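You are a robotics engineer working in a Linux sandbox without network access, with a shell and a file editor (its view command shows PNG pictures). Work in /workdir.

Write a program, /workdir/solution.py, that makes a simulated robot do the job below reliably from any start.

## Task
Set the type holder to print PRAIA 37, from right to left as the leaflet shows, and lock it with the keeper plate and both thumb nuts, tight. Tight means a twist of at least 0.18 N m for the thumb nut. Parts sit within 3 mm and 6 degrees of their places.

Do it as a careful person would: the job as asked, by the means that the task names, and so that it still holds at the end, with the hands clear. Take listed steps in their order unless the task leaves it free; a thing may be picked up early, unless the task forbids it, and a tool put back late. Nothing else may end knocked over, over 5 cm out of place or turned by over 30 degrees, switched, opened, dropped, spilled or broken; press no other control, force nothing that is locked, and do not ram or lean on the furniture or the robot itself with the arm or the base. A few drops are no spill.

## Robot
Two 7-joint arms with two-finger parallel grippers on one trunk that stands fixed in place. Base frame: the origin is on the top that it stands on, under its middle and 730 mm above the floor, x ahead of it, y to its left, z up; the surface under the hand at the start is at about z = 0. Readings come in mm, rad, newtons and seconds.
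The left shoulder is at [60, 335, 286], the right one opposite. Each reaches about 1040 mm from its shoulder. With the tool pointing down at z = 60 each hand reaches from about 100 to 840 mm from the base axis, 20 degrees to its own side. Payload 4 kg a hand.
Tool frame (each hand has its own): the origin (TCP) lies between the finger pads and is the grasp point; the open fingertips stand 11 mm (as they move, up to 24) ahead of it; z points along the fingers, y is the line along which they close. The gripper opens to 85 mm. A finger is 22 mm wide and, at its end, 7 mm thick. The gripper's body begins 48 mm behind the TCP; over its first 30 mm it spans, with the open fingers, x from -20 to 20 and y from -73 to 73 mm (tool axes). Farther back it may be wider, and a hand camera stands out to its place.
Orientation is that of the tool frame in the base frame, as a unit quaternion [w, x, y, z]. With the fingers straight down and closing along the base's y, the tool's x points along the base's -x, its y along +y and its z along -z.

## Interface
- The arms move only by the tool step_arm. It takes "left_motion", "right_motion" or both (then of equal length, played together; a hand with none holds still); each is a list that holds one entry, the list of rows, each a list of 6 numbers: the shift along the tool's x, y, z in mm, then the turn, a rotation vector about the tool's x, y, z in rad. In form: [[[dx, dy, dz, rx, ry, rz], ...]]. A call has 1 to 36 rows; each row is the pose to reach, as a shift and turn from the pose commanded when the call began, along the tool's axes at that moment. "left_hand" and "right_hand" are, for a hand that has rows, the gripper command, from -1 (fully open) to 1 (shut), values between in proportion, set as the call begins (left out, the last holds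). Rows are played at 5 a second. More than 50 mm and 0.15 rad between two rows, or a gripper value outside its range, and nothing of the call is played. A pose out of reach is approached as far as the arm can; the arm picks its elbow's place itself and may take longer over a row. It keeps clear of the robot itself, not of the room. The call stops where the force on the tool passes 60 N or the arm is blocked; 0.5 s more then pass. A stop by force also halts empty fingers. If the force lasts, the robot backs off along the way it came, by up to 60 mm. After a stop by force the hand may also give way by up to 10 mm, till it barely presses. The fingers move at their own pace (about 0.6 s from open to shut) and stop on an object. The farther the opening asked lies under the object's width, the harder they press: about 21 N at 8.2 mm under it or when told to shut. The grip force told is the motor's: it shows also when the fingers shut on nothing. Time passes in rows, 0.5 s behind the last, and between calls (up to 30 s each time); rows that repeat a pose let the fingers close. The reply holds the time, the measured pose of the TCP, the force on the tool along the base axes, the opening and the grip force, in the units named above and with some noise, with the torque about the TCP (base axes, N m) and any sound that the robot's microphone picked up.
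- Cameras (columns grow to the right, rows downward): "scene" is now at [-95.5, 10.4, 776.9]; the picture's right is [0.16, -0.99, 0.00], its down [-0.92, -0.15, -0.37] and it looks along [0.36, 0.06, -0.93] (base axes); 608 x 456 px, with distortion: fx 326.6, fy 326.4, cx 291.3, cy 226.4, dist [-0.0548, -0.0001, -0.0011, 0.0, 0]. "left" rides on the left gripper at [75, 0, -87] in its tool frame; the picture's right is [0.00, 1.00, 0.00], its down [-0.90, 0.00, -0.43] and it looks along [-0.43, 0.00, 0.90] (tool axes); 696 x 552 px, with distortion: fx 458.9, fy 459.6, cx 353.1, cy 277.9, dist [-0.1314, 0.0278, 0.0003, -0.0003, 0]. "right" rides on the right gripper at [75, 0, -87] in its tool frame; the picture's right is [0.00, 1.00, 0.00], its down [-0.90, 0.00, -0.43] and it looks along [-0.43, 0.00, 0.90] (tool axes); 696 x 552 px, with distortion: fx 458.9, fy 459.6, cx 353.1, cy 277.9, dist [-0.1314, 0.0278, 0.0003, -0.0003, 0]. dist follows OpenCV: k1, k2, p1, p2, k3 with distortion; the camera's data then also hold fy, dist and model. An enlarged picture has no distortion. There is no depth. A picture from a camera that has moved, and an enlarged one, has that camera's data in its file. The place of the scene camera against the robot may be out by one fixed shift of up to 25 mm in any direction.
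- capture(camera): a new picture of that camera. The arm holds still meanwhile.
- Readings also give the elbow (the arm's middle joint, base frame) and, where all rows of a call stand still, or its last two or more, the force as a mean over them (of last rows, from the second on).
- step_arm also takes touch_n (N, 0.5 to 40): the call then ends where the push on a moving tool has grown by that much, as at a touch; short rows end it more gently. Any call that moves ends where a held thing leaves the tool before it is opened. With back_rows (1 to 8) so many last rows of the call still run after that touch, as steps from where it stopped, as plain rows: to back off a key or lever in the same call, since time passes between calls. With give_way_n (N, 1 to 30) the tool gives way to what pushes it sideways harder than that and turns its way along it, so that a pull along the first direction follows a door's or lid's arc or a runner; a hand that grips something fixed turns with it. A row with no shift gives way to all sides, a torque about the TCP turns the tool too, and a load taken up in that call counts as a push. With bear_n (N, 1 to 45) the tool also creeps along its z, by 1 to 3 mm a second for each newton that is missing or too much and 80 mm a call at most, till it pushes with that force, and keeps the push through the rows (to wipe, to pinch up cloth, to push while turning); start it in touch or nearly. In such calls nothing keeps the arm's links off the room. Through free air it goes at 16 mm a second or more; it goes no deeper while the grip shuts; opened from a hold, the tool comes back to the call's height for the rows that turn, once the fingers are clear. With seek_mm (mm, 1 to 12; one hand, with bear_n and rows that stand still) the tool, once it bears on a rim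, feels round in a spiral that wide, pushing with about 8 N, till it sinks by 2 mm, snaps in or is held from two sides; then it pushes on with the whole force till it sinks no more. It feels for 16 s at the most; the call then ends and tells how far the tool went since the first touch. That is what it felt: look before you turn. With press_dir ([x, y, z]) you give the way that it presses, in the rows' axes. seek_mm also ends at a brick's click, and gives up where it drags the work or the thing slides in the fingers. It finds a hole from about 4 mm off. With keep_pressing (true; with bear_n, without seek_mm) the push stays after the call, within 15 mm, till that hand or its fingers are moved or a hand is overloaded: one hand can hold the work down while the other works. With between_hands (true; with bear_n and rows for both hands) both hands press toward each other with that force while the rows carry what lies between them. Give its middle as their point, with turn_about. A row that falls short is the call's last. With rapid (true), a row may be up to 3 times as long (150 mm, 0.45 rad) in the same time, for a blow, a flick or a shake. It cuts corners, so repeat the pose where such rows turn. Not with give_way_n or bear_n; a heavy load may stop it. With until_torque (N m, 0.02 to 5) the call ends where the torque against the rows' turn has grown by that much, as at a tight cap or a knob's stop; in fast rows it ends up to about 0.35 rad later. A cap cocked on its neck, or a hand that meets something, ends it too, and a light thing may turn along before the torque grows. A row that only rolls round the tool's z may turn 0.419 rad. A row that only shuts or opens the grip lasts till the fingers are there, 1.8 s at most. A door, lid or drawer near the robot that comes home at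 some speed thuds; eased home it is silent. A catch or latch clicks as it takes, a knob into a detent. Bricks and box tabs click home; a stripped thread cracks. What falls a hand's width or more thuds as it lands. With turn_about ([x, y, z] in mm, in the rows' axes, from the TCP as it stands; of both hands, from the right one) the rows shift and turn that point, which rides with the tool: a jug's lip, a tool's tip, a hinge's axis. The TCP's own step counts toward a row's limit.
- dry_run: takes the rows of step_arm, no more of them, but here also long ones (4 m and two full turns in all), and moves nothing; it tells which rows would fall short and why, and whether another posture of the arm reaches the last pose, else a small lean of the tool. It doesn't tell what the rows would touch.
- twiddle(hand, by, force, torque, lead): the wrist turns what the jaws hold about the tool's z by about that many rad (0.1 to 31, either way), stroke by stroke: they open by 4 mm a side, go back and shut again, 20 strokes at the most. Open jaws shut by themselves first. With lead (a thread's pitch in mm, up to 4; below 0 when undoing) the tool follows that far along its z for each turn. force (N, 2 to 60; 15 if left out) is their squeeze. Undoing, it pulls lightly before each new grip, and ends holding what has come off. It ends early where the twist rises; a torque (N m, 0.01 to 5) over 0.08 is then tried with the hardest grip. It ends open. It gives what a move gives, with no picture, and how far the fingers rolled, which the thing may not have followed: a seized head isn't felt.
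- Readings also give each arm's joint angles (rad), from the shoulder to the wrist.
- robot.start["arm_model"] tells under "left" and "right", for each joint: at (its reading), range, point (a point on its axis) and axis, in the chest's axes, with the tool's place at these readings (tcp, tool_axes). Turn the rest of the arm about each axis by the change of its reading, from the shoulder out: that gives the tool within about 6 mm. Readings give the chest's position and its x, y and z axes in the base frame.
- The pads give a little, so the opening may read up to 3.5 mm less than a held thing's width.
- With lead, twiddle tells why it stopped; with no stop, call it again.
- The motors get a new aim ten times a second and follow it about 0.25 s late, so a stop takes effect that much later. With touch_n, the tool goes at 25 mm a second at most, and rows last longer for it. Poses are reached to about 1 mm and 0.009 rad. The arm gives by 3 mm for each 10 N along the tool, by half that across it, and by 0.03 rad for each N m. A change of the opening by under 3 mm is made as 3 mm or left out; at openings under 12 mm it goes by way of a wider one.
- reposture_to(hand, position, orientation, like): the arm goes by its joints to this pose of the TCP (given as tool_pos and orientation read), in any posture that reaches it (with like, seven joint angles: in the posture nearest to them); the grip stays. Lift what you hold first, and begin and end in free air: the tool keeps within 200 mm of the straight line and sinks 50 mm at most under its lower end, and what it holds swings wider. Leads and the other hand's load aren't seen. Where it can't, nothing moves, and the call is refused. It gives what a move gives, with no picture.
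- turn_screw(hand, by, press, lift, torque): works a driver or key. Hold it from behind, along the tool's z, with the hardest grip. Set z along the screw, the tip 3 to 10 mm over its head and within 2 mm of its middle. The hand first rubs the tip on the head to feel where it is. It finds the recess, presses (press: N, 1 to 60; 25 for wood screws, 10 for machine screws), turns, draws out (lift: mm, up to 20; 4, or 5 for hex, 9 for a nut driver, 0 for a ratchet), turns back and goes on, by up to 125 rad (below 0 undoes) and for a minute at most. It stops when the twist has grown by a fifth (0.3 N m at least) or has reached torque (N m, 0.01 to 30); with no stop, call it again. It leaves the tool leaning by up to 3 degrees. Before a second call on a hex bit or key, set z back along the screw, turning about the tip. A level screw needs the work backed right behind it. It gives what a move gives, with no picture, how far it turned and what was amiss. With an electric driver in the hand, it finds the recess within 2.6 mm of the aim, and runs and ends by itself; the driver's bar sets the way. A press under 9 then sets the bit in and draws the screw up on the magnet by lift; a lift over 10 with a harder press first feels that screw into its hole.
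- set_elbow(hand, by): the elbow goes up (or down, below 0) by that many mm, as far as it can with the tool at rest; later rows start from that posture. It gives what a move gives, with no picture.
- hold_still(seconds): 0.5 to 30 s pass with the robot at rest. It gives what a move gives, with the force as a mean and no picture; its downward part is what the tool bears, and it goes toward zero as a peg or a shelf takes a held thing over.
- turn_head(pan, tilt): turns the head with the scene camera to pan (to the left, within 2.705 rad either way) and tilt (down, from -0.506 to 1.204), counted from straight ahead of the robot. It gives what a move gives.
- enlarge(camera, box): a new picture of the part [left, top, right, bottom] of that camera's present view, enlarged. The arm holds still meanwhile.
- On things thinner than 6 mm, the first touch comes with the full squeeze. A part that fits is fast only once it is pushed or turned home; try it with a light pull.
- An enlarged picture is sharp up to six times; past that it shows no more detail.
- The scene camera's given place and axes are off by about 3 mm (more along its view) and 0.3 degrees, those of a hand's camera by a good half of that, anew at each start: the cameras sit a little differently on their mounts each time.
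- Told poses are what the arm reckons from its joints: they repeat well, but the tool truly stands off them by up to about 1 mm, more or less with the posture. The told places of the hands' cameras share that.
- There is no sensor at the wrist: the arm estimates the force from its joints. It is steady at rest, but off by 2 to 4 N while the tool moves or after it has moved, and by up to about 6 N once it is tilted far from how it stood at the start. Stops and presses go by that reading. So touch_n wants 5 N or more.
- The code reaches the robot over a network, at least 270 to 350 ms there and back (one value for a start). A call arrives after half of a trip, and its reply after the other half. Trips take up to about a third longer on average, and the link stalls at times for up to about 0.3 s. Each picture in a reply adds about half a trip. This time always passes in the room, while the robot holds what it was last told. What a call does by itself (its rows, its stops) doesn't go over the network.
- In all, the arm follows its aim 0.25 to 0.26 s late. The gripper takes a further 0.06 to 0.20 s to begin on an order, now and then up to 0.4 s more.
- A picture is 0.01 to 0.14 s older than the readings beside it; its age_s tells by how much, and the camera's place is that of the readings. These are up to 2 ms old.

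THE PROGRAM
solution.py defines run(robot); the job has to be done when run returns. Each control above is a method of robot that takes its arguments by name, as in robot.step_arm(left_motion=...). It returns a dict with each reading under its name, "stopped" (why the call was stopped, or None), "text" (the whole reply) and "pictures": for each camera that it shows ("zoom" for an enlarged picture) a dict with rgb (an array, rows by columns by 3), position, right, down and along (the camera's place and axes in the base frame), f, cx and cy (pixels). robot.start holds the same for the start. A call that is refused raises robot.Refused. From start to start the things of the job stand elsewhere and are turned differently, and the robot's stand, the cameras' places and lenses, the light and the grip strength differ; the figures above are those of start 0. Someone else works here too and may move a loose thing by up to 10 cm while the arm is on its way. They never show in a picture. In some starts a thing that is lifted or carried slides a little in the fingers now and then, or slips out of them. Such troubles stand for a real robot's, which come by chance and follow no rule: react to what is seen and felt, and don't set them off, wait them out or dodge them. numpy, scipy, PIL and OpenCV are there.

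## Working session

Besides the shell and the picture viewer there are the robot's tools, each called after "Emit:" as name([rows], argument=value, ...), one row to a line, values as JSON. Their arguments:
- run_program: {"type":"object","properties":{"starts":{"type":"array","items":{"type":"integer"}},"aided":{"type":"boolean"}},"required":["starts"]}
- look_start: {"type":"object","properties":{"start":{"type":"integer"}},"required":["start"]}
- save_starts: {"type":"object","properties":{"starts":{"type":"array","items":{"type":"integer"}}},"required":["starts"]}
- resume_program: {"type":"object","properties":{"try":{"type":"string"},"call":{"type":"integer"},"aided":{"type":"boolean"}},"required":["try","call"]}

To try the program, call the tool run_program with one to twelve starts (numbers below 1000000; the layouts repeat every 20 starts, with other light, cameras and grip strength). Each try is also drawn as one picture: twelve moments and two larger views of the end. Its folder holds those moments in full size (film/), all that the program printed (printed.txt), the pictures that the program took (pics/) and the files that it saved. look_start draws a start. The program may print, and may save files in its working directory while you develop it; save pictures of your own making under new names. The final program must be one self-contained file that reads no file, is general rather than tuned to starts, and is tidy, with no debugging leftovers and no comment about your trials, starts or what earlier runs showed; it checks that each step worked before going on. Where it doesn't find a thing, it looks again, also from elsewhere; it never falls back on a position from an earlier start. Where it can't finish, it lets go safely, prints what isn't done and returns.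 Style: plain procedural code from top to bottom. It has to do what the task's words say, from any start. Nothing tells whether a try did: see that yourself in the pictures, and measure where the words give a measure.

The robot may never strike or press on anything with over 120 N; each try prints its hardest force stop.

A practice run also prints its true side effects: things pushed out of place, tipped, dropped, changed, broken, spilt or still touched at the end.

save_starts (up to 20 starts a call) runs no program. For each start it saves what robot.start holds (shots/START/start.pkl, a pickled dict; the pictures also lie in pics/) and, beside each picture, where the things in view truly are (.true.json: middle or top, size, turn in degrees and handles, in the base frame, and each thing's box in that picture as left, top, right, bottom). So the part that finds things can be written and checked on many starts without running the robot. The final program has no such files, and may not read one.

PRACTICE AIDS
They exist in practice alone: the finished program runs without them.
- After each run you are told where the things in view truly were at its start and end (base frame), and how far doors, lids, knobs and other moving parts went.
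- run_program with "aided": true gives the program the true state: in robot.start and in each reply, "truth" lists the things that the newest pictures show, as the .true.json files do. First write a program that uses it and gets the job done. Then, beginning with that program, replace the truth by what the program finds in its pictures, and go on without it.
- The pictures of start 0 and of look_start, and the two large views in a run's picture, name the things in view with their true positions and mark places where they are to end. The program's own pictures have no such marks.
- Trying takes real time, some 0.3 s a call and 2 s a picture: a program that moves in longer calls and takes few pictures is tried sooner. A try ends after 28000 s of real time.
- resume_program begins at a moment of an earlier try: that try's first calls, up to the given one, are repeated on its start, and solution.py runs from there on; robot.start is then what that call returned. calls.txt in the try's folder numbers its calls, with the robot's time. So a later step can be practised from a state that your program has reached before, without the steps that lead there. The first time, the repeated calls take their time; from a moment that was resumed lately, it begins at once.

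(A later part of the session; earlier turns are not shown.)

```bash
cd /workdir; wc -l dev/src/*.py; cat dev/build.sh; cat dev/lg.sh; grep -E "^pick|STOP|LOST|outline|dry run|TEXT" runs/021_start15/log.txt | cut -c1-220; tail -n 30 runs/021_start15/log.txt | cut -c1-200
```

```text
  194 dev/src/1_parts.py
  342 dev/src/2_vision.py
  175 dev/src/3_motion.py
  235 dev/src/4_survey.py
  159 dev/src/5_fallen.py
  271 dev/src/6_grasp.py
  238 dev/src/7_job.py
   38 dev/src/dbg.py
 1652 total
cd /workdir/dev
if [ "$1" = final ]; then cat src/[1-9]*.py | grep -v '#DBG' > ../solution.py; else cat src/[1-9]*.py src/dbg.py $1 > ../solution.py; fi
python3 -c "import runpy;runpy.run_path('/workdir/solution.py')"
# lg.sh RUN_START from to : compact log
sed -n "$2,$3p" /workdir/runs/$1/log.txt | grep -v "   spot\|checkpoint" | sed -E 's/^ +//; s/the force on the tool changed by as much as was asked; the c/TOUCH/; s/, /,/g; s/from guess/fg/' | cut -c1-${4:-170}
      > t10.9 r n18 [] at [226.2, -608.6, 274.4] err [144.3, 30.6, 14.4] F [1.0, 0.1, 0.0] o 85.2 g 0.1 j7 0.016  TEXT clock: 10.9 left_tool_pos: [81.7, 639.8, 260.7] left_orientation: [0.002, 0.877, 0.48, 0.001] left_wr
      > t14.7 r n7 [] at [189.2, -623.3, 334.2] err [107.3, 15.9, 74.2] F [1.7, -0.1, 0.1] o 85.2 g 0.1 j7 -0.033  TEXT clock: 14.7 left_tool_pos: [81.7, 639.8, 260.6] left_orientation: [0.002, 0.877, 0.48, 0.001] left_w
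   outline P quality 0.76 middle [98.9 16.4 13.1] tilt 1 z [ 0.02 -0.01  1.  ] x [-0.28  0.96  0.02] low 0.0
pick P left cost 0.77 width 15.0 flaw 0.21 direct False polar [-1.25, 317.46, 31.35, -2.04, -0.04, 0.18] to [-0.92, 584.31, 31.11, -1.7, -0.05, 0.17]
   outline P quality 0.79 middle [99.1 16.2 13.5] tilt 1 z [ 0.01 -0.01  1.  ] x [-0.3   0.95  0.01] low 0.5
pick P right cost 0.67 width 15.0 flaw 0.21 direct False polar [1.31, 372.1, 31.77, -1.5, -0.04, 0.17] to [0.51, 405.56, 31.11, -0.7, -0.05, 0.17]
      > t147.7 r n22 [] at [217.8, -605.0, 258.3] err [135.9, 34.2, -1.7] F [1.0, 1.7, -0.5] o 23.6 g 0.1 j7 0.866  TEXT clock: 147.7 left_tool_pos: [81.6, 639.1, 259.8] left_orientation: [0.001, 0.878, 0.479, -0.002] le
      > t151.4 r n6 [] at [184.7, -620.3, 318.5] err [102.8, 18.9, 58.5] F [1.9, 0.5, -0.9] o 23.6 g 0.1 j7 0.826  TEXT clock: 151.4 left_tool_pos: [81.6, 639.1, 259.7] left_orientation: [0.001, 0.878, 0.48, -0.002] left
   outline P quality 0.76 middle [98.8 16.2 13.1] tilt 1 z [ 0.02 -0.01  1.  ] x [-0.3   0.95  0.01] low -0.0
   dry run: left hand would fall short: row 17, 18, 19, 20, 21, 22, 23, 24, 25, 26, 27 (row 17: joint 6, 7 at its end (1 is at the shoulder); short by 7.0 mm and 0.0 rad; another posture of the arm reaches the last pose)
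   dry run: left hand would fall short: row 17, 18, 19 (row 17: joint 6, 7 at its end (1 is at the shoulder); short by 23.0 mm and 0.035 rad; another posture of the arm reaches the last pose)
   dry run: left hand would fall short: row 16, 17 (row 16: joint 6, 7 at its end (1 is at the shoulder); short by 4.0 mm and 0.017 rad; another posture of the arm reaches the last pose)
   dry run: left hand would fall short: row 16 (row 16: joint 7 at its end (1 is at the shoulder); short by 15.0 mm and 0.087 rad; another posture of the arm reaches the last pose)
pick P left cost 1.49 width 15.0 flaw 0.62 direct False polar [-0.93, 333.89, 36.76, 1.41, -0.15, 0.52] to [-1.12, 411.08, 36.6, -0.87, -0.36, -0.38]
pick P left cost 0.46 width 20.0 flaw 0.00 direct True polar [-1.01, 566.04, 35.33, 0.8, 0.0, 0.0] to [-0.93, 447.26, 49.33, 0.18, 0.0, 0.0]
pick R left cost 0.96 width 20.0 flaw 0.00 direct True polar [-1.47, 510.75, 35.33, -0.55, 0.0, 0.0] to [-0.9, 432.4, 49.33, 0.21, 0.0, 0.0]
      > t285.6 l n27 [] at [111.8, -177.6, 134.2] err [-217.9, -177.1, 42.9] F [0.3, -0.8, -1.6] o 20.0 g 42.8 j7 0.019  TEXT clock: 285.6 left_tool_pos: [111.8, -177.6, 134.2] left_orientation: [-0.001, 0.761, -0.649, -
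      > t286.7 l n4 [] at [111.8, -177.6, 133.7] err [0.0, -0.0, -30.5] F [0.2, -0.7, -1.6] o 20.0 g 42.9 j7 0.019  TEXT clock: 286.7 left_tool_pos: [111.8, -177.6, 133.7] left_orientation: [-0.001, 0.761, -0.649, -0.001
      > t288.1 l n15 [] at [111.8, -177.6, 133.8] err [0.2, 0.3, 68.5] F [0.3, -0.7, -1.5] o 20.0 g 42.8 j7 0.019  TEXT clock: 288.1 left_tool_pos: [111.8, -177.6, 133.8] left_orientation: [-0.001, 0.761, -0.649, -0.001]
LOST
pick R left cost 1.95 width 20.0 flaw 0.00 direct True polar [-1.47, 511.21, 35.33, -0.55, 0.0, 0.0] to [-0.9, 432.08, 49.33, 0.21, 0.0, 0.0]
      > t345.4 l n27 [] at [111.9, -179.0, 129.3] err [-217.7, -178.6, 37.6] F [-0.2, 0.7, -1.4] o 0.0 g 34.0 j7 0.033 STOP the held thing left the tool; the commanded pose is now the  
      > t346.5 l n4 [] at [111.7, -178.8, 130.4] err [-0.2, 0.2, -28.9] F [0.3, 1.2, -1.6] o 0.0 g 34.3 j7 0.033  TEXT clock: 346.5 left_tool_pos: [111.7, -178.8, 130.4] left_orientation: [0.001, 0.761, -0.648, 0.0] left
LOST
      > t348.0 l n32 [] at [111.7, -178.8, 130.3] err [29.8, -818.0, -129.7] F [0.2, 1.0, -1.6] o 0.0 g 34.6 j7 0.033  TEXT clock: 348.0 left_tool_pos: [111.7, -178.8, 130.3] left_orientation: [0.001, 0.761, -0.648, 0.0]
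      > t349.1 l n7 [] at [111.7, -178.8, 130.3] err [0.0, 0.0, -60.0] F [0.2, 1.0, -1.6] o 0.0 g 34.5 j7 0.033  TEXT clock: 349.1 left_tool_pos: [111.7, -178.8, 130.3] left_orientation: [0.001, 0.761, -0.648, 0.0] left_
      > t350.5 l n32 [] at [111.7, -178.8, 130.3] err [29.8, -818.0, -129.7] F [0.1, 1.0, -1.4] o 0.0 g 34.3 j7 0.033  TEXT clock: 350.5 left_tool_pos: [111.7, -178.8, 130.3] left_orientation: [0.001, 0.761, -0.648, 0.0]
      > t374.8 l n15 [-1.0] at [111.7, -178.8, 130.3] err [-20.6, -169.2, 5.3] F [0.2, 1.1, -1.8] o 83.2 g 0.1 j7 0.033  TEXT clock: 374.8 left_tool_pos: [111.7, -178.8, 130.3] left_orientation: [0.001, 0.761, -0.648, 0.
      > t376.2 l n15 [-1.0] at [111.7, -178.8, 130.3] err [-29.9, -171.3, 5.3] F [0.3, 1.2, -1.7] o 85.2 g 0.0 j7 0.033  TEXT clock: 376.2 left_tool_pos: [111.7, -178.8, 130.3] left_orientation: [0.001, 0.761, -0.648, 0.
      > t377.6 l n21 [-1.0] at [111.7, -178.8, 130.3] err [-33.3, -179.3, 5.3] F [0.2, 1.2, -1.7] o 85.2 g 0.1 j7 0.033  TEXT clock: 377.6 left_tool_pos: [111.7, -178.8, 130.3] left_orientation: [0.001, 0.761, -0.648, 0.
      > t379.0 l n32 [] at [111.7, -178.8, 130.3] err [29.8, -818.0, -129.7] F [0.2, 1.0, -1.4] o 85.2 g 0.1 j7 0.033  TEXT clock: 379.0 left_tool_pos: [111.7, -178.8, 130.3] left_orientation: [0.001, 0.761, -0.648, 0.0]
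      > t380.1 l n7 [] at [111.7, -178.8, 130.3] err [0.0, 0.0, -60.0] F [0.3, 0.9, -1.8] o 85.2 g 0.0 j7 0.033  TEXT clock: 380.1 left_tool_pos: [111.7, -178.8, 130.3] left_orientation: [0.001, 0.761, -0.648, 0.0] left_
      > t381.4 l n32 [] at [111.7, -178.8, 130.3] err [29.8, -818.0, -129.7] F [0.2, 1.0, -1.8] o 85.2 g 0.0 j7 0.033  TEXT clock: 381.4 left_tool_pos: [111.7, -178.8, 130.3] left_orientation: [0.001, 0.761, -0.648, 0.0]
      > t386.8 r n26 [-1.0] at [162.5, -0.1, 313.6] err [30.2, -9.7, 188.6] F [2.1, 0.6, 0.2] o 85.2 g 0.0 j7 1.082  TEXT clock: 386.8 left_tool_pos: [111.6, -178.8, 130.3] left_orientation: [0.001, 0.761, -0.648, 0.0] l
      > t388.3 r n10 [-1.0] at [161.4, 0.4, 313.4] err [19.8, -7.1, 188.4] F [1.3, 1.0, 0.3] o 85.2 g 0.0 j7 1.045  TEXT clock: 388.3 left_tool_pos: [111.7, -178.8, 130.3] left_orientation: [0.001, 0.761, -0.648, 0.0] le
      > t389.7 r n15 [-1.0] at [161.4, 0.3, 313.4] err [16.4, 0.8, 188.4] F [1.1, 0.7, 0.3] o 85.2 g 0.0 j7 1.031  TEXT clock: 389.7 left_tool_pos: [111.7, -178.8, 130.3] left_orientation: [0.001, 0.761, -0.648, 0.0] lef
      > t411.0 r n12 [-1.0] at [374.7, -143.0, 167.9] err [-1.5, 0.4, 42.9] F [0.4, 0.5, 1.0] o 85.2 g 0.0 j7 0.784  TEXT clock: 411.0 left_tool_pos: [111.7, -178.8, 130.3] left_orientation: [0.001, 0.761, -0.648, 0.0] l
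      > t416.6 r n23 [] at [181.8, -625.0, 358.5] err [99.9, 14.2, 98.5] F [0.5, 0.9, 0.3] o 85.2 g 0.1 j7 0.85  TEXT clock: 416.6 left_tool_pos: [111.7, -178.8, 130.2] left_orientation: [0.001, 0.761, -0.648, 0.0] left_
      > t420.8 r n7 [] at [169.1, -627.9, 419.6] err [87.2, 11.3, 159.6] F [2.0, 0.8, -0.5] o 85.2 g 0.0 j7 0.89  TEXT clock: 420.8 left_tool_pos: [111.7, -178.8, 130.3] left_orientation: [0.001, 0.761, -0.648, 0.0] left
      > t422.2 l n29 [-1.0] at [111.9, -179.1, 132.5] err [-176.9, -31.7, 7.5] F [0.5, 1.0, -1.6] o 85.2 g 0.1 j7 0.031  TEXT clock: 422.2 left_tool_pos: [111.9, -179.1, 132.5] left_orientation: [0.001, 0.761, -0.648, 0.
      > t423.6 l n27 [-1.0] at [111.9, -179.1, 132.3] err [-271.5, -29.7, 7.3] F [0.2, 1.3, -1.4] o 85.2 g 0.0 j7 0.031  TEXT clock: 423.6 left_tool_pos: [111.9, -179.1, 132.3] left_orientation: [0.001, 0.761, -0.648, 0.
      > t426.4 l n32 [] at [111.9, -179.1, 132.4] err [30.0, -818.3, -127.6] F [0.6, 1.1, -1.6] o 85.2 g 0.1 j7 0.031  TEXT clock: 426.4 left_tool_pos: [111.9, -179.1, 132.4] left_orientation: [0.001, 0.761, -0.648, 0.0]
      > t427.4 l n6 [] at [111.9, -179.1, 132.3] err [0.0, -0.0, -60.1] F [0.4, 1.1, -1.4] o 85.2 g 0.1 j7 0.031  TEXT clock: 427.4 left_tool_pos: [111.9, -179.1, 132.3] left_orientation: [0.001, 0.761, -0.648, 0.0] left
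      > t428.7 l n32 [] at [111.9, -179.1, 132.3] err [30.0, -818.3, -127.7] F [0.5, 1.0, -1.2] o 85.2 g 0.1 j7 0.031  TEXT clock: 428.7 left_tool_pos: [111.9, -179.1, 132.3] left_orientation: [0.001, 0.761, -0.648, 0.0]
   dry run: right hand would fall short: row 11, 12, 13, 14 (row 11: the arm would meet the other arm; short by 38.0 mm and 0.122 rad; no clear posture reaches the last pose from here; it does with the tool turned by [0.
      > t432.1 r n7 [] at [142.4, -633.4, 413.4] err [60.5, 5.8, 153.4] F [1.7, 1.1, 0.6] o 85.2 g 0.1 j7 0.616  TEXT clock: 432.1 left_tool_pos: [111.9, -179.1, 132.4] left_orientation: [0.001, 0.761, -0.648, 0.0] left_
      > t433.8 r n6 [] at [141.5, -632.0, 451.5] err [-0.9, 1.4, -21.9] F [0.6, 0.2, -0.7] o 85.2 g 0.0 j7 0.726  TEXT clock: 433.8 left_tool_pos: [111.9, -179.1, 132.3] left_orientation: [0.001, 0.761, -0.648, 0.0] left
      > t435.1 r n7 [] at [121.5, -634.1, 437.9] err [39.6, 5.1, 177.9] F [1.0, 0.8, 0.6] o 85.2 g 0.0 j7 0.667  TEXT clock: 435.1 left_tool_pos: [111.8, -179.1, 132.4] left_orientation: [0.001, 0.761, -0.648, 0.0] left_
      > t374.8 l n15 [-1.0] at [111.7, -178.8, 130.3] err [-20.6, -169.2, 5.3] F [0.2, 1.1, -1.8] o 83.2 g 0.1 j7 0.033  TEXT clock: 374.8 left_tool_pos: [111.7, -178.8, 130.3] left_orientation: [0.00
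      > t376.2 l n15 [-1.0] at [111.7, -178.8, 130.3] err [-29.9, -171.3, 5.3] F [0.3, 1.2, -1.7] o 85.2 g 0.0 j7 0.033  TEXT clock: 376.2 left_tool_pos: [111.7, -178.8, 130.3] left_orientation: [0.00
      > t377.6 l n21 [-1.0] at [111.7, -178.8, 130.3] err [-33.3, -179.3, 5.3] F [0.2, 1.2, -1.7] o 85.2 g 0.1 j7 0.033  TEXT clock: 377.6 left_tool_pos: [111.7, -178.8, 130.3] left_orientation: [0.00
      > t379.0 l n32 [] at [111.7, -178.8, 130.3] err [29.8, -818.0, -129.7] F [0.2, 1.0, -1.4] o 85.2 g 0.1 j7 0.033  TEXT clock: 379.0 left_tool_pos: [111.7, -178.8, 130.3] left_orientation: [0.001,
      > t380.1 l n7 [] at [111.7, -178.8, 130.3] err [0.0, 0.0, -60.0] F [0.3, 0.9, -1.8] o 85.2 g 0.0 j7 0.033  TEXT clock: 380.1 left_tool_pos: [111.7, -178.8, 130.3] left_orientation: [0.001, 0.761
      > t381.4 l n32 [] at [111.7, -178.8, 130.3] err [29.8, -818.0, -129.7] F [0.2, 1.0, -1.8] o 85.2 g 0.0 j7 0.033  TEXT clock: 381.4 left_tool_pos: [111.7, -178.8, 130.3] left_orientation: [0.001,
      > t386.8 r n26 [-1.0] at [162.5, -0.1, 313.6] err [30.2, -9.7, 188.6] F [2.1, 0.6, 0.2] o 85.2 g 0.0 j7 1.082  TEXT clock: 386.8 left_tool_pos: [111.6, -178.8, 130.3] left_orientation: [0.001, 0
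      > t388.3 r n10 [-1.0] at [161.4, 0.4, 313.4] err [19.8, -7.1, 188.4] F [1.3, 1.0, 0.3] o 85.2 g 0.0 j7 1.045  TEXT clock: 388.3 left_tool_pos: [111.7, -178.8, 130.3] left_orientation: [0.001, 0.
      > t389.7 r n15 [-1.0] at [161.4, 0.3, 313.4] err [16.4, 0.8, 188.4] F [1.1, 0.7, 0.3] o 85.2 g 0.0 j7 1.031  TEXT clock: 389.7 left_tool_pos: [111.7, -178.8, 130.3] left_orientation: [0.001, 0.7
      > t396.8 r n19 [-1.0] at [275.7, -181.5, 124.1] err [-0.8, 1.1, -0.9] F [-0.1, -0.2, 0.4] o 85.2 g 0.2 j7 3.072  
      > t403.6 r n25 [-1.0] at [264.6, -137.0, 125.0] err [0.3, -0.6, 0.0] F [0.4, 0.2, 1.1] o 85.2 g 0.2 j7 0.77  
      > t407.3 r n8 [-1.0] at [310.0, -134.4, 124.7] err [0.4, 0.4, -0.3] F [0.0, 0.3, 1.2] o 85.2 g 0.0 j7 1.63  
      > t411.0 r n12 [-1.0] at [374.7, -143.0, 167.9] err [-1.5, 0.4, 42.9] F [0.4, 0.5, 1.0] o 85.2 g 0.0 j7 0.784  TEXT clock: 411.0 left_tool_pos: [111.7, -178.8, 130.3] left_orientation: [0.001, 0
      > t416.6 r n23 [] at [181.8, -625.0, 358.5] err [99.9, 14.2, 98.5] F [0.5, 0.9, 0.3] o 85.2 g 0.1 j7 0.85  TEXT clock: 416.6 left_tool_pos: [111.7, -178.8, 130.2] left_orientation: [0.001, 0.761
      > t419.4 r n6 [] at [181.1, -624.9, 418.3] err [-0.7, 0.1, -0.2] F [1.0, -0.5, -0.3] o 85.2 g 0.1 j7 0.824  
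      > t420.8 r n7 [] at [169.1, -627.9, 419.6] err [87.2, 11.3, 159.6] F [2.0, 0.8, -0.5] o 85.2 g 0.0 j7 0.89  TEXT clock: 420.8 left_tool_pos: [111.7, -178.8, 130.3] left_orientation: [0.001, 0.76
      > t422.2 l n29 [-1.0] at [111.9, -179.1, 132.5] err [-176.9, -31.7, 7.5] F [0.5, 1.0, -1.6] o 85.2 g 0.1 j7 0.031  TEXT clock: 422.2 left_tool_pos: [111.9, -179.1, 132.5] left_orientation: [0.00
      > t423.6 l n27 [-1.0] at [111.9, -179.1, 132.3] err [-271.5, -29.7, 7.3] F [0.2, 1.3, -1.4] o 85.2 g 0.0 j7 0.031  TEXT clock: 423.6 left_tool_pos: [111.9, -179.1, 132.3] left_orientation: [0.00
      > t426.4 l n32 [] at [111.9, -179.1, 132.4] err [30.0, -818.3, -127.6] F [0.6, 1.1, -1.6] o 85.2 g 0.1 j7 0.031  TEXT clock: 426.4 left_tool_pos: [111.9, -179.1, 132.4] left_orientation: [0.001,
      > t427.4 l n6 [] at [111.9, -179.1, 132.3] err [0.0, -0.0, -60.1] F [0.4, 1.1, -1.4] o 85.2 g 0.1 j7 0.031  TEXT clock: 427.4 left_tool_pos: [111.9, -179.1, 132.3] left_orientation: [0.001, 0.76
      > t428.7 l n32 [] at [111.9, -179.1, 132.3] err [30.0, -818.3, -127.7] F [0.5, 1.0, -1.2] o 85.2 g 0.1 j7 0.031  TEXT clock: 428.7 left_tool_pos: [111.9, -179.1, 132.3] left_orientation: [0.001,
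   dry run: right hand would fall short: row 11, 12, 13, 14 (row 11: the arm would meet the other arm; short by 38.0 mm and 0.122 rad; no clear posture reaches the last pose from here; it does with th
== checkpoint 428.7
      > t432.1 r n7 [] at [142.4, -633.4, 413.4] err [60.5, 5.8, 153.4] F [1.7, 1.1, 0.6] o 85.2 g 0.1 j7 0.616  TEXT clock: 432.1 left_tool_pos: [111.9, -179.1, 132.4] left_orientation: [0.001, 0.761
      > t433.8 r n6 [] at [141.5, -632.0, 451.5] err [-0.9, 1.4, -21.9] F [0.6, 0.2, -0.7] o 85.2 g 0.0 j7 0.726  TEXT clock: 433.8 left_tool_pos: [111.9, -179.1, 132.3] left_orientation: [0.001, 0.76
      > t435.1 r n7 [] at [121.5, -634.1, 437.9] err [39.6, 5.1, 177.9] F [1.0, 0.8, 0.6] o 85.2 g 0.0 j7 0.667  TEXT clock: 435.1 left_tool_pos: [111.8, -179.1, 132.4] left_orientation: [0.001, 0.761
   measure holder: holder score 0.36 share 0.17 [324.67 26.24 -0.08 | 0.0 -0.0 -87.69] from guess [0.71 -2.94 -0.08 | 0.0 -0.0 4.41]
   measure holder: holder score 0.63 share 0.16 [3.33 1.71 -0.16 | -0.0 -0.0 -177.96] from guess [14.17 -1.71 -0.16 | -0.0 -0.0 2.04]
   measure holder: holder score 0.63 share 0.19 [3.34 2.04 -0.33 | -0.0 -0.0 1.53] from guess [-14.16 2.04 -0.33 | -0.0 -0.0 1.53]
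   measure holder: holder score 0.64 share 0.18 [0.55 2.03 -0.26 | 0.0 -0.0 -178.60] from guess [14.12 -2.80 -0.26 | 0.0 -0.0 4.40]
```

```bash
cd /workdir; cat dev/src/1_parts.py dev/src/2_vision.py
```

```text
"""Set the type holder to PRAIA 37 and lock it with the keeper plate and both thumb nuts.

The head camera maps the table. The hand cameras, calibrated on the holder, measure each part
before it is gripped, again in the fingers and once more in its place.
Lengths are in mm and angles in rad; poses are 4 x 4 matrices in the base frame.
"""
from collections import Counter
from functools import cache, lru_cache
from itertools import chain, islice, product

import cv2
import numpy as np
from numpy.linalg import inv, norm
from scipy.optimize import least_squares
from scipy.spatial import cKDTree
from scipy.spatial.transform import Rotation

# ---------------------------------------------------------------------------------------------
# The parts. Each has its origin under its middle. The holder's x runs to the right as seen from
# its front and its y toward the handle; a slug's y points to the top of its mirrored glyph.
# ---------------------------------------------------------------------------------------------

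POCKETS = (("PRAIA", -20.95, 60.65), ("37", -60.65, -29.45))  # text, left end, right end
HOLDER_X, HOLDER_Y, HOLDER_TOP = 105.0, 34.0, 22.0
POCKET_Y, POCKET_FLOOR = 13.35, 14.0
STUD_X, STUD_TOP, THREAD, PITCH = 84.0, 46.0, 6.0, 1.0
PLATE_X, PLATE_Y, PLATE_TOP = 99.0, 21.0, 8.0
WINDOW_X, WINDOW_Y = 61.4, 10.55
NUT_RADIUS, NUT_LOBE, NUT_BORE, NUT_TOP = 13.4, 0.6, 3.35, 16.0
COLLAR_RADIUS, COLLAR_TOP = 8.6, 4.0
FOOT_Y, FOOT_TOP, BODY_Y, FACE_TOP, GLYPH_TOP = 13.0, 7.9, 10.0, 24.4, 25.6
BEVEL_WIDTH, BEVEL_HEIGHT, STROKE = 0.8, 1.2, 2.62
WIDTHS = {"P": 15.0, "R": 16.5, "A": 18.0, "I": 12.0, "3": 15.8, "7": 14.2, "4": 17.0, "L": 13.5}
GLYPHS = {
    "P": [[(4.9, -7.25), (4.9, 7.25), (-1.96, 7.25), (-4.9, 5.36), (-4.9, 1.16), (-1.96, -0.73),
           (4.9, -0.73)]],
    "R": [[(5.65, -7.25), (5.65, 7.25), (-1.7, 7.25), (-4.75, 5.36), (-4.75, 1.74), (-1.7, 0),
           (5.65, 0)], [(0, 0), (-5.65, -7.25)]],
    "A": [[(-6.4, -7.25), (0, 7.25), (6.4, -7.25)], [(-4.4, -2.9), (4.4, -2.9)]],
    "I": [[(-3.4, 7.25), (3.4, 7.25)], [(0, 7.25), (0, -7.25)], [(-3.4, -7.25), (3.4, -7.25)]],
    "3": [[(5.3, 5.5), (2.65, 7.25), (-2.12, 7.25), (-4.77, 5.22), (-4.77, 2.32), (-2.12, 0.44),
           (1.6, 0.44)],
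          [(-2.12, 0.44), (-5.3, -1.74), (-5.3, -5.22), (-2.33, -7.25), (2.65, -7.25), (5.3, -5.5)]],
    "7": [[(4.5, 7.25), (-4.5, 7.25), (1.8, -7.25)]],
    "4": [[(-2.9, -7.25), (-2.9, 7.25), (5.9, -2.9), (-5.9, -2.9)]],
    "L": [[(4.15, 7.25), (4.15, -7.25), (-4.15, -7.25)]],
}
LEAFLET_SLOPE = 1.4  # the leaflets stand behind the work and lean back
FIRM_TWIST, LEAST_TWIST = 0.28, 0.21  # N m; the job asks for at least 0.18
RUNNING_TWIST = 0.08  # N m; a nut that takes more than this before it is down sits askew

# ---------------------------------------------------------------------------------------------
# The robot
# ---------------------------------------------------------------------------------------------

SIDES = {"left": 1, "right": -1}
SHOULDER = np.array([60.0, 330.0, 286.0])
UPPER_ARM, FOREARM, TOOL_LENGTH = 421.0, 314.0, 310.0
WRIST_REACH = (252.0, 715.0)  # from the shoulder
ROLL_OFFSET, ROLL_LIMIT, WRIST_BEND = 0.5, 2.7, 1.85
HEAD_POSES = ((0.0, 1.1), (0.15, 1.2), (-0.15, 1.0))  # pan, tilt
PART_BERTH, CLUTTER_BERTH = 18.0, 45.0  # how far a travelling hand keeps from them
BEHIND_TRUNK = np.array([135.0, 0.0, 0.0])  # the head camera can't see all of the table here
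GLARE = 249  # brighter pixels have no colour to go by
POINT_SPACING, ATTEMPTS = 2.0, 24
UP = np.array([0.0, 0.0, 1.0])
ANY = np.zeros(3)
DOWN = np.diag([1.0, -1.0, -1.0, 1.0])


# ---------------------------------------------------------------------------------------------
# Geometry
# ---------------------------------------------------------------------------------------------

def rigid(position, rotvec):
    pose = np.eye(4)
    pose[:3, :3] = cv2.Rodrigues(np.array(rotvec, float))[0]
    pose[:3, 3] = position
    return pose


def frame(x=0.0, y=0.0, z=0.0, yaw=0.0):
    return rigid((x, y, z), (0, 0, yaw))


def rotvec_of(pose):
    return Rotation.from_matrix(pose[:3, :3]).as_rotvec()


def yaw_of(pose):
    return np.arctan2(pose[1, 0], pose[0, 0])


def tilt_of(pose):
    return np.arccos(np.clip(pose[2, 2], -1, 1))


def lean_of(tool):
    return np.pi - tilt_of(tool)


def wrap(angle, period=2 * np.pi):
    return (angle + period / 2) % period - period / 2


def apply(pose, points):
    return np.asarray(points, float) @ pose[:3, :3].T + pose[:3, 3]


def apart(a, b):
    return norm(a[:2, 3] - b[:2, 3])


def fill(boxes, step):
    """Points that fill the boxes, each given by its low and high corner."""
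    grids = [np.meshgrid(*(np.linspace(a, b, int(np.ceil(abs(b - a) / step)) + 1)
                           for a, b in zip(low, high))) for low, high in boxes]
    return np.vstack([np.stack(grid, -1).reshape(-1, 3) for grid in grids])


def boxes_of(name):
    """Boxes that enclose a part."""
    if name == "holder":
        return [((-HOLDER_X, -HOLDER_Y, 0), (HOLDER_X, HOLDER_Y, HOLDER_TOP)),
                ((-9, HOLDER_Y, 0), (9, 125, 21)),
                *(((x - 3, -3, HOLDER_TOP), (x + 3, 3, STUD_TOP)) for x in (-STUD_X, STUD_X))]
    if name == "plate":
        return [((-PLATE_X, -PLATE_Y, 0), (PLATE_X, PLATE_Y, PLATE_TOP))]
    if name == "nut":
        return [*(((-x, -y, COLLAR_TOP), (x, y, NUT_TOP)) for x, y in ((13.4, 5), (10.5, 10.5), (5, 13.4))),
                ((-COLLAR_RADIUS, -COLLAR_RADIUS, 0), (COLLAR_RADIUS, COLLAR_RADIUS, COLLAR_TOP))]
    x = WIDTHS[name] / 2
    return [((-x, -BODY_Y, 0), (x, BODY_Y, GLYPH_TOP)), ((-x, -FOOT_Y, 0), (x, FOOT_Y, FOOT_TOP))]


@cache
def points_of(name):
    return fill(boxes_of(name), POINT_SPACING)


def middle_of(name):
    return frame(z=boxes_of(name)[0][1][2] / 2)


def stances(name):
    """The ways in which a part rests on the table: upright, on a side or an end, upside down."""
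    if name == "plate":
        return [frame()]
    end = np.pi / 2 + (np.arctan2(FOOT_Y - BODY_Y, FACE_TOP - FOOT_TOP) if name in GLYPHS else 0)
    turns = (ANY, (0, np.pi / 2, 0), (0, -np.pi / 2, 0), (end, 0, 0), (-end, 0, 0), (0, np.pi, 0))
    return [rigid(-apply(rigid(ANY, turn), points_of(name))[:, 2].min() * UP, turn) for turn in turns]


def stands_on_table(pose):
    return tilt_of(pose) < 0.2 and pose[2, 3] < 4


def twins(name):
    """The turns after which a part looks the same."""
    count = {"I": 2, "plate": 2, "nut": 10}.get(name, 1)
    return [frame(yaw=2 * np.pi * k / count) for k in range(count)]


def nearest_twin(name, pose, other):
    return max((pose @ twin for twin in twins(name)), key=lambda twin: twin[:3, 0] @ other[:3, 0])


def fingertip(opening):
    """How far the fingertips stand ahead of the TCP."""
    return np.sqrt(57.15 ** 2 - (opening / 2 - 5) ** 2) - 32.5


def finger_boxes(opening):
    """Boxes in the tool frame that enclose the fingers, from the tips to the knuckles."""
    y, tip = opening / 2, fingertip(opening)
    boxes = [((-11, y, tip - 14), (11, y + 8, tip)), ((-12, y, tip - 36), (12, y + 15, tip - 14)),
             ((-18, y, tip - 56), (18, y + 30, tip - 36))]
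    return boxes + [((a[0], -b[1], a[2]), (b[0], -a[1], b[2])) for a, b in boxes]


@cache
def finger_points(opening):
    boxes = finger_boxes(opening)
    return np.vstack([fill(boxes[::3], 4.0), fill(boxes, 8.0)])


@cache
def wrist_points():
    """Points in the tool frame over the gripper's body, the camera and the wrist."""
    return fill([((-20, -66, -78), (20, 66, -40)), ((-38, -42, -145), (38, 42, -78)),
                 ((55, -22, -115), (98, 22, -78)), ((-46, -46, -330), (46, 46, -145)),
                 ((46, -48, -190), (80, 48, -140))], 25.0)


# ---------------------------------------------------------------------------------------------
# Edge models. A row holds a point on an edge, the edge's direction, the normals of two faces that
# must be turned to the camera, and whether the picture is known to get brighter past the first.
# ---------------------------------------------------------------------------------------------

def edge(a, b, face, other=ANY, contrast=0, count=10, trim=0.08):
    along = np.linspace(trim, 1 - trim, count)[:, None]
    rest = np.r_[(b - a) / norm(b - a), face, other, contrast]
    return np.c_[a + (b - a) * along, np.tile(rest, (count, 1))]


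def ring(centre, radius, contrast, count, lobe=0.0):
    t = np.arange(count) * 2 * np.pi / count + np.array([[0], [1e-4]])
    r = radius + lobe * np.cos(10 * t)
    here, ahead = np.stack([r * np.cos(t), r * np.sin(t), 0 * t], -1) + centre
    tangent = (ahead - here) / norm(ahead - here, axis=1)[:, None]
    return np.c_[here, tangent, np.tile(np.r_[UP, ANY, contrast], (count, 1))]


def sides(x0, x1, y, z):
    """Start, end and outward normal of each side of a level rectangle."""
    corners = np.array([[x0, -y, z], [x1, -y, z], [x1, y, z], [x0, y, z]], float)
    return [(a, b, np.cross(b - a, UP) / norm(b - a))
            for a, b in zip(corners, np.roll(corners, -1, 0))]


def strokes(name):
    return [(np.r_[a, 0.0], np.r_[b, 0.0]) for line in GLYPHS[name] for a, b in zip(line, line[1:])]


def glyph_distance(name, points):
    """How far points lie outside the glyph, seen from above."""
    flat = points * [1, 1, 0]
    nearest = [a + np.clip((flat - a) @ (b - a) / norm(b - a) ** 2, 0, 1)[:, None] * (b - a)
               for a, b in strokes(name)]
    return norm(flat - nearest, axis=2).min(0) - STROKE / 2


@cache
def glyph_edges(name):
    """The glyph's far edges; its near walls and their mirror images in the brass are too vague."""
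    rows = []
    for a, b in strokes(name) + [stroke[::-1] for stroke in strokes(name)]:
        out = np.cross(b - a, UP) / norm(b - a)
        offset = out * STROKE / 2 + UP * GLYPH_TOP
        rows.append(edge(a + offset, b + offset, UP, 0.1 * UP - out, 1, int(1.3 * norm(b - a)) + 2))
    rows = np.vstack(rows)
    return rows[glyph_distance(name, rows[:, :3] + 0.5 * np.cross(rows[:, 3:6], UP)) > 0.49]


@cache
def edges_of(name):
    if name == "holder":
        rows = [edge(a, b, UP, count=int(norm(b - a) / 4), trim=6 / norm(b - a))
                for a, b, _ in sides(-HOLDER_X, HOLDER_X, HOLDER_Y, HOLDER_TOP)]
        rows += [edge(a, b, UP, -out, 1, 16) for _, left, right in POCKETS
                 for a, b, out in sides(left, right, POCKET_Y, HOLDER_TOP)]
        rows += [ring((x, 0, STUD_TOP), 2.0, 0, 14) for x in (-STUD_X, STUD_X)]
    elif name == "plate":
        rows = [edge(a, b, UP, count=int(norm(b - a) / 5) + 12, trim=6 / norm(b - a))
                for a, b, _ in sides(-PLATE_X, PLATE_X, PLATE_Y, PLATE_TOP)]
        rows += [edge(a, b, UP, count=24) for a, b, _ in sides(-WINDOW_X, WINDOW_X, WINDOW_Y, PLATE_TOP)]
        rows += [ring((x, 0, PLATE_TOP), 3.42, 1, 20) for x in (-STUD_X, STUD_X)]
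    elif name == "nut":
        rows = [ring((0, 0, NUT_TOP), NUT_BORE, 1, 40), ring((0, 0, NUT_TOP), NUT_RADIUS, 0, 120, NUT_LOBE)]
    else:
        x, shoulder = WIDTHS[name] / 2, FACE_TOP - BEVEL_HEIGHT
        rows = [glyph_edges(name)]
        rows += [edge(a, b, UP, out + 0.2 * UP) for a, b, out
                 in sides(BEVEL_WIDTH - x, x - BEVEL_WIDTH, BODY_Y - BEVEL_WIDTH, FACE_TOP)]
        for a, b, out in sides(-x, x, BODY_Y, shoulder):
            drop = UP * (shoulder - FOOT_TOP)
            rows += [edge(a, b, UP, out + 0.3 * UP), edge(a - drop, a, out, count=8),
                     edge(b - drop, b, out, np.cross(out, UP), count=8)]
        for a, b, out in sides(-x, x, FOOT_Y, 0):
            rows.append(edge(a + UP * BEVEL_HEIGHT, b + UP * BEVEL_HEIGHT, out, count=16))
            if abs(out[1]) > 0.5:
                rows.append(edge(a + UP * FOOT_TOP, b + UP * FOOT_TOP, UP))
    return np.vstack(rows)


# ---------------------------------------------------------------------------------------------
# Pictures
# ---------------------------------------------------------------------------------------------

def picture(w, camera, raw):
    """A picture with its camera's corrected pose and, for a hand camera, the tool's pose."""
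    axes = np.c_[raw["right"], raw["down"], raw["along"]]
    told = rigid(raw["position"], rotvec_of(axes))
    pic = {"camera": camera, "told": told, "pose": told @ w["correction"][camera],
           "rgb": cv2.GaussianBlur(np.asarray(raw["rgb"], np.float32), (0, 0), 0.8),
           "f": np.array([raw["f"], raw.get("fy", raw["f"])]), "c": np.array([raw["cx"], raw["cy"]]),
           "dist": raw.get("dist", np.zeros(5)), "covers": []}
    if camera in SIDES:
        w["mounts"][camera].append(inv(tool_pose(w, camera)) @ told)
        mount = np.mean(w["mounts"][camera], 0)
        pic["tool"] = told @ inv(rigid(mount[:3, 3], rotvec_of(mount)))
        boxes = finger_boxes(w["now"][camera + "_opening"]) + [((-20, -75, -140), (20, 75, -32))]
        pic["covers"] = [(pic["tool"], box) for box in boxes]
    return pic


def capture(w, camera):
    return picture(w, camera, w["robot"].capture(camera=camera)["pictures"][camera])


def enlarge(w, pic, point, radius):
    """An enlarged picture of what lies within radius of a point, from where pic was taken."""
    size = np.array(pic["rgb"].shape[1::-1])
    half = np.clip(radius * pic["f"][0] / norm(point - pic["pose"][:3, 3]) / size[1], 0.08, 0.45) * size
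    middle = np.clip(project(pic, [point])[0], half, size - half)
    box = [int(v) for v in np.r_[middle - half, middle + half]]
    return picture(w, pic["camera"], w["robot"].enlarge(camera=pic["camera"], box=box)["pictures"]["zoom"])


def project(pic, points):
    local = apply(inv(pic["pose"]), points)
    x, y = np.clip(local[:, :2] / np.maximum(local[:, 2:], 1.0), -1.5, 1.5).T
    k1, k2, p1, p2, k3 = pic["dist"]
    r2 = x * x + y * y
    gain = 1 + r2 * (k1 + r2 * (k2 + r2 * k3))
    return np.c_[x * gain + 2 * p1 * x * y + p2 * (r2 + 2 * x * x),
                 y * gain + 2 * p2 * x * y + p1 * (r2 + 2 * y * y)] * pic["f"] + pic["c"]


def in_view(pic, points, margin=4):
    pixels = project(pic, points)
    return ((pixels > margin) & (pixels < np.array(pic["rgb"].shape[1::-1]) - margin)).all(1)


def sample(image, pixels):
    return cv2.remap(image, pixels.astype(np.float32), None, cv2.INTER_LINEAR,
                     borderMode=cv2.BORDER_REPLICATE)


def disc(radius):
    return cv2.getStructuringElement(cv2.MORPH_ELLIPSE, (2 * radius + 1,) * 2)


def plane_grid(half_x, half_y, cell):
    x, y = np.meshgrid(*(np.arange(-int(h / cell), int(h / cell) + 1) * cell for h in (half_x, half_y)))
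    return np.stack([x, y, 0 * x], -1)


def rectify(pic, plane, half, cell):
    """The picture laid out on the xy plane of a pose: columns along its x, rows along its y."""
    grid = plane_grid(half, half, cell)
    blur = 0.4 * cell * pic["f"][0] / norm(plane[:3, 3] - pic["pose"][:3, 3])
    pixels = project(pic, apply(plane, grid.reshape(-1, 3))).reshape(*grid.shape[:2], 2)
    return sample(cv2.GaussianBlur(pic["rgb"], (0, 0), blur), pixels)


def tones(rgb):
    """Brightness, pinkness and yellowness, on a log scale so that the light only shifts them."""
    r, g, b = np.moveaxis(np.log(rgb + 8), -1, 0)
    return np.stack([(r + g) / 2, (r + b) / 2 - g, (r + g) / 2 - b], -1)


def against_table(pic, rgb):
    """Tones relative to those of the table, which is the greenest of the large bright areas in view."""
    values = tones(pic["rgb"][::4, ::4]).reshape(-1, 3)
    values = values[values[:, 0] > np.percentile(values[:, 0], 80) - 0.6]
    table = np.median(values[values[:, 1] < np.percentile(values[:, 1], 12) + 0.04], 0)
    return np.moveaxis(tones(rgb) - table, -1, 0)


def regions(mask, smallest):
    """The connected parts of a mask that have at least so many cells, largest first."""
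    _, labels, stats, _ = cv2.connectedComponentsWithStats(mask.astype(np.uint8))
    return [labels == k for k in 1 + np.argsort(-stats[1:, 4]) if stats[k, 4] >= smallest]


def bare_table(pic):
    """Where wide stretches of a picture have the table's colour."""
    bright, pink, yellow = against_table(pic, pic["rgb"])
    alike = (-0.095 < pink) & (pink < np.interp(bright, (-0.2, 0.1), (0.055, 0.038))) & (abs(yellow) < 0.25)
    alike &= (bright > -0.7) & (pic["rgb"][..., 1] < GLARE)
    wide = regions(cv2.morphologyEx(alike.astype(np.uint8), cv2.MORPH_OPEN, disc(3)), 1500)
    return alike & (cv2.dilate(np.any([alike & False, *wide], 0).astype(np.uint8), disc(3)) > 0)


def brass(pic):
    bright, pink, yellow = against_table(pic, pic["rgb"])
    return (yellow > np.interp(bright, (0.1, 0.4), (0.3, -0.03))) & (pink < np.interp(bright, (0, 0.2), (0.06, 0.035)))


# ---------------------------------------------------------------------------------------------
# Finding a part: a template search in the plane of its top, then a fit of its edges
# ---------------------------------------------------------------------------------------------

def search_plan(name):
    """Height of the plane that is searched, its cell size and the turns that are tried."""
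    height, cell, period, step = {"holder": (HOLDER_TOP - 2, 2.5, 360, 3), "plate": (PLATE_TOP, 2.0, 180, 2),
                                  "nut": (NUT_TOP, 0.5, 36, 4)}.get(name, (FACE_TOP + 0.6, 0.4, 360, 5))
    return height, cell, np.radians(np.arange(-period / 2, period / 2, step))


@lru_cache(64)
def template(name, slant=(0, 0)):
    """A part's top in the searched plane. A nut's dark wall shows beside it as the view slants."""
    half = {"holder": (115, 130), "plate": (107, 29), "nut": (17, 17)}.get(name) or (WIDTHS[name] / 2, 9.7)
    grid = plane_grid(*half, search_plan(name)[1])
    x, y = np.abs(grid[..., 0]), grid[..., 1]
    if name == "holder":
        handle = (x < 9) & (y > 50) & (y < 125)
        layers = [(x < HOLDER_X) & (abs(y) < HOLDER_Y) | handle, 2.0 * handle]
    elif name == "plate":
        solid = (x < PLATE_X) & (abs(y) < PLATE_Y) & ((x > WINDOW_X) | (abs(y) > WINDOW_Y))
        layers = [solid & (np.hypot(x - STUD_X, y) > 3.4)]
    elif name == "nut":
        cuts = [grid[..., 0] + 1j * y - depth * complex(*slant) for depth in np.linspace(0, NUT_TOP - COLLAR_TOP, 5)]
        outside = np.abs(cuts) > NUT_RADIUS + NUT_LOBE * np.cos(10 * np.angle(cuts))
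        layers = [outside.all(0) + 1.5 * (np.hypot(x, y) > NUT_BORE)]
    else:
        layers = [np.clip(glyph_distance(name, grid.reshape(-1, 3)).reshape(x.shape) * 2.5 + 0.2, 0, 1)]
    return cv2.GaussianBlur(np.dstack(layers).astype(np.float32), (0, 0), 0.7)


def layers_for(name, pic, view):
    """What in a rectified view is compared with the part's template."""
    if name not in ("holder", "plate"):
        return np.log(view[..., 0] + 20)
    bright, pink, yellow = against_table(pic, view)
    foreign = np.clip((pink - 0.03) / 0.06, 0, 1)
    if name == "holder":
        return np.dstack([foreign, 2 * np.clip((pink + yellow / 2 - 0.3) / 0.22, 0, 1)])
    return foreign * np.clip((bright + 0.45) / 0.3, 0, 1) * np.clip((0.2 - yellow) / 0.15, 0, 1)


def search(pic, names, guess, radius, turns=None):
    """The best template match near the guess for each name, as (score, name, pose), best first."""
    height, cell, all_turns = search_plan(names[0])
    margin = int(radius / cell)
    half = radius * 1.42 + max(norm(template(name).shape[:2]) for name in names) * cell / 2 + 2 * cell
    view = layers_for(names[0], pic, rectify(pic, guess @ frame(z=height), half, cell))
    view = (view + np.random.default_rng(0).normal(0, 0.02, view.shape)).astype(np.float32)
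    mid = view.shape[0] // 2
    best = {name: (-1.0, name, guess) for name in names}
    for turn in all_turns if turns is None else turns:
        turned = cv2.warpAffine(view, cv2.getRotationMatrix2D((mid, mid), np.degrees(turn), 1), view.shape[:2])
        eye = apply(inv(guess @ frame(z=height, yaw=turn)), pic["pose"][:3, 3])
        for name in names:
            wanted = template(name, tuple(eye[:2] / eye[2])) if name == "nut" else template(name)
            rows, cols = np.array(wanted.shape[:2]) // 2 + margin
            window = turned[mid - rows:mid + rows + 1, mid - cols:mid + cols + 1]
            _, score, _, at = cv2.minMaxLoc(cv2.matchTemplate(window, wanted, cv2.TM_CCOEFF_NORMED))
            if score > best[name][0]:
                best[name] = score, name, guess @ frame(yaw=turn) @ frame(*(np.array(at) - margin) * cell)
    return sorted(best.values(), key=lambda found: -found[0])


def behind(points, eye, box, grow):
    """Which points a box hides from the eye."""
    rays = eye - points + 1e-9
    a, b = (np.array(box[0]) - grow - points) / rays, (np.array(box[1]) + grow - points) / rays
    return np.maximum(np.minimum(a, b).max(1), 0) < np.minimum(np.maximum(a, b).min(1), 1)


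def visible_edges(pic, name, rows, pose, covers):
    eye = apply(inv(pose), pic["pose"][:3, 3])
    rays = (eye - rows[:, :3]) / norm(eye - rows[:, :3], axis=1)[:, None]
    keep = ((rays * rows[:, 6:9]).sum(1) > 0.03) & ((rays * rows[:, 9:12]).sum(1) >= 0)
    keep &= in_view(pic, apply(pose, rows[:, :3]))
    if name in GLYPHS:
        low, high = boxes_of(name)[0]
        keep &= ~behind(rows[:, :3], eye, (low, (*high[:2], FACE_TOP - BEVEL_HEIGHT)), -0.1)
    for place, box in pic["covers"] + list(covers):
        local = inv(place) @ pose
        keep &= ~behind(apply(local, rows[:, :3]), apply(local, eye), box, 0.3)
    return rows[keep]


def edge_offsets(pic, pixels, normals, contrast, reach):
    """How far along its normal the strongest edge lies from each pixel, and how strong it is."""
    steps = np.arange(-np.ceil(reach) - 1, np.ceil(reach) + 1.1, 0.5)
    lines = pixels[:, None] + normals[:, None] * steps[:, None]
    profile = sum(sample(pic["rgb"], lines + normals[:, None, ::-1] * [s, -s]) for s in (-1.5, 0, 1.5)) / 3
    slope = profile[:, 2:] - profile[:, :-2]
    size = np.where(contrast[:, None], 1.5 * np.maximum(slope[..., 0], 0), norm(slope, axis=2))
    before, here, after, steps = size[:, :-2], size[:, 1:-1], size[:, 2:], steps[2:-2]
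    peaks = np.where((here >= before) & (here > after), here, 0)
    at = np.arange(len(pixels)), np.argmax(np.sqrt(peaks) * np.exp(-0.5 * (steps / reach) ** 2), 1)
    between = (before[at] - after[at]) / (before[at] - 2 * here[at] + after[at] - 1e-6)
    return steps[at[1]] + 0.25 * np.clip(between, -1, 1), peaks[at]


def fit_edges(pic, name, guess, spread, reach, covers=()):
    """Fit a part's edges to a picture; gives the pose and the share of the edges that was found.

    spread is how far the guess may be out in x, y, z and about them; reach how far edges are sought.
    """
    pivot = guess @ frame(z=search_plan(name)[0])

    def moved(change):
        return pivot @ rigid(change[:3], change[3:]) @ inv(pivot) @ guess

    scale = pic["f"][0] / norm(pivot[:3, 3] - pic["pose"][:3, 3])
    prior, change = np.diag(1 / np.square(spread)), np.zeros(6)
    for turn, pixel_reach in enumerate(np.geomspace(max(reach * scale, 2.5), 2.0, 12)):
        pose = moved(change)
        rows = glyph_edges(name) if name in GLYPHS and turn < 5 else edges_of(name)
        rows = visible_edges(pic, name, rows, pose, covers)
        if len(rows) < 25:
            return guess, 0.0
        pixels = project(pic, apply(pose, rows[:, :3]))
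        tangents = project(pic, apply(pose, rows[:, :3] + 0.01 * rows[:, 3:6])) - pixels
        normals = tangents[:, ::-1] * [-1, 1] / (norm(tangents, axis=1)[:, None] + 1e-12)
        offsets, strength = edge_offsets(pic, pixels, normals, rows[:, 12], pixel_reach)
        weights = np.minimum(strength / 10, 1) ** 2 / (1 + (offsets / (0.45 * pixel_reach)) ** 2) ** 2
        weights *= (2 / pixel_reach) ** 3
        slopes = np.array([((project(pic, apply(moved(change + step), rows[:, :3])) - pixels) * normals).sum(1)
                           for step in 1e-5 * np.eye(6)]) / 1e-5
        change += np.linalg.solve((slopes * weights) @ slopes.T + prior,
                                  slopes @ (weights * offsets) - prior @ change)
    lengthwise = (abs(rows[:, 3]) > 0.7).astype(int)
    rarity = 1 / (np.bincount(lengthwise)[lengthwise] + 15)
    return moved(change), np.average((abs(offsets) < 0.8) & (strength > 3), weights=rarity)


def best_fit(pic, name, guess, spread, reach, covers=()):
    """Fit the edges, and again from a little to each side in case the fit was caught by a shadow."""
    best = fit_edges(pic, name, guess, spread, reach, covers)
    for shift in ((1, 0), (-1, 0), (0, 1), (0, -1)):
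        if 0.3 < best[1] < 0.93:
            other = fit_edges(pic, name, best[0] @ frame(*shift), spread, 1.0, covers)
            best = other if other[1] > best[1] + 0.03 else best
    return best


def measure(pic, name, guess, radius, spread, turns=None, covers=()):
    """The pose of a part that lies within radius of the guess, or None where it isn't there."""
    rivals = tuple(GLYPHS) if name in GLYPHS and turns is None else (name,)
    score, found, match = search(pic, rivals, guess, radius, turns)[0]
    cell = search_plan(name)[1]
    fits = [best_fit(pic, name, start, spread, reach, covers)
            for start, reach in ((guess, 1.5), (guess, 2 * cell), (match, 2 * cell))]
    pose, share = max(fits, key=lambda fit: fit[1])
    log(f"   measure {name}: {found} score {score:.2f} share {share:.2f} {show(pose)} from guess {show(inv(guess) @ pose)}")  #DBG
    seen = found == name and share > (0.75 if name == "plate" else 0.6)
    return nearest_twin(name, pose, guess) if seen else None
```

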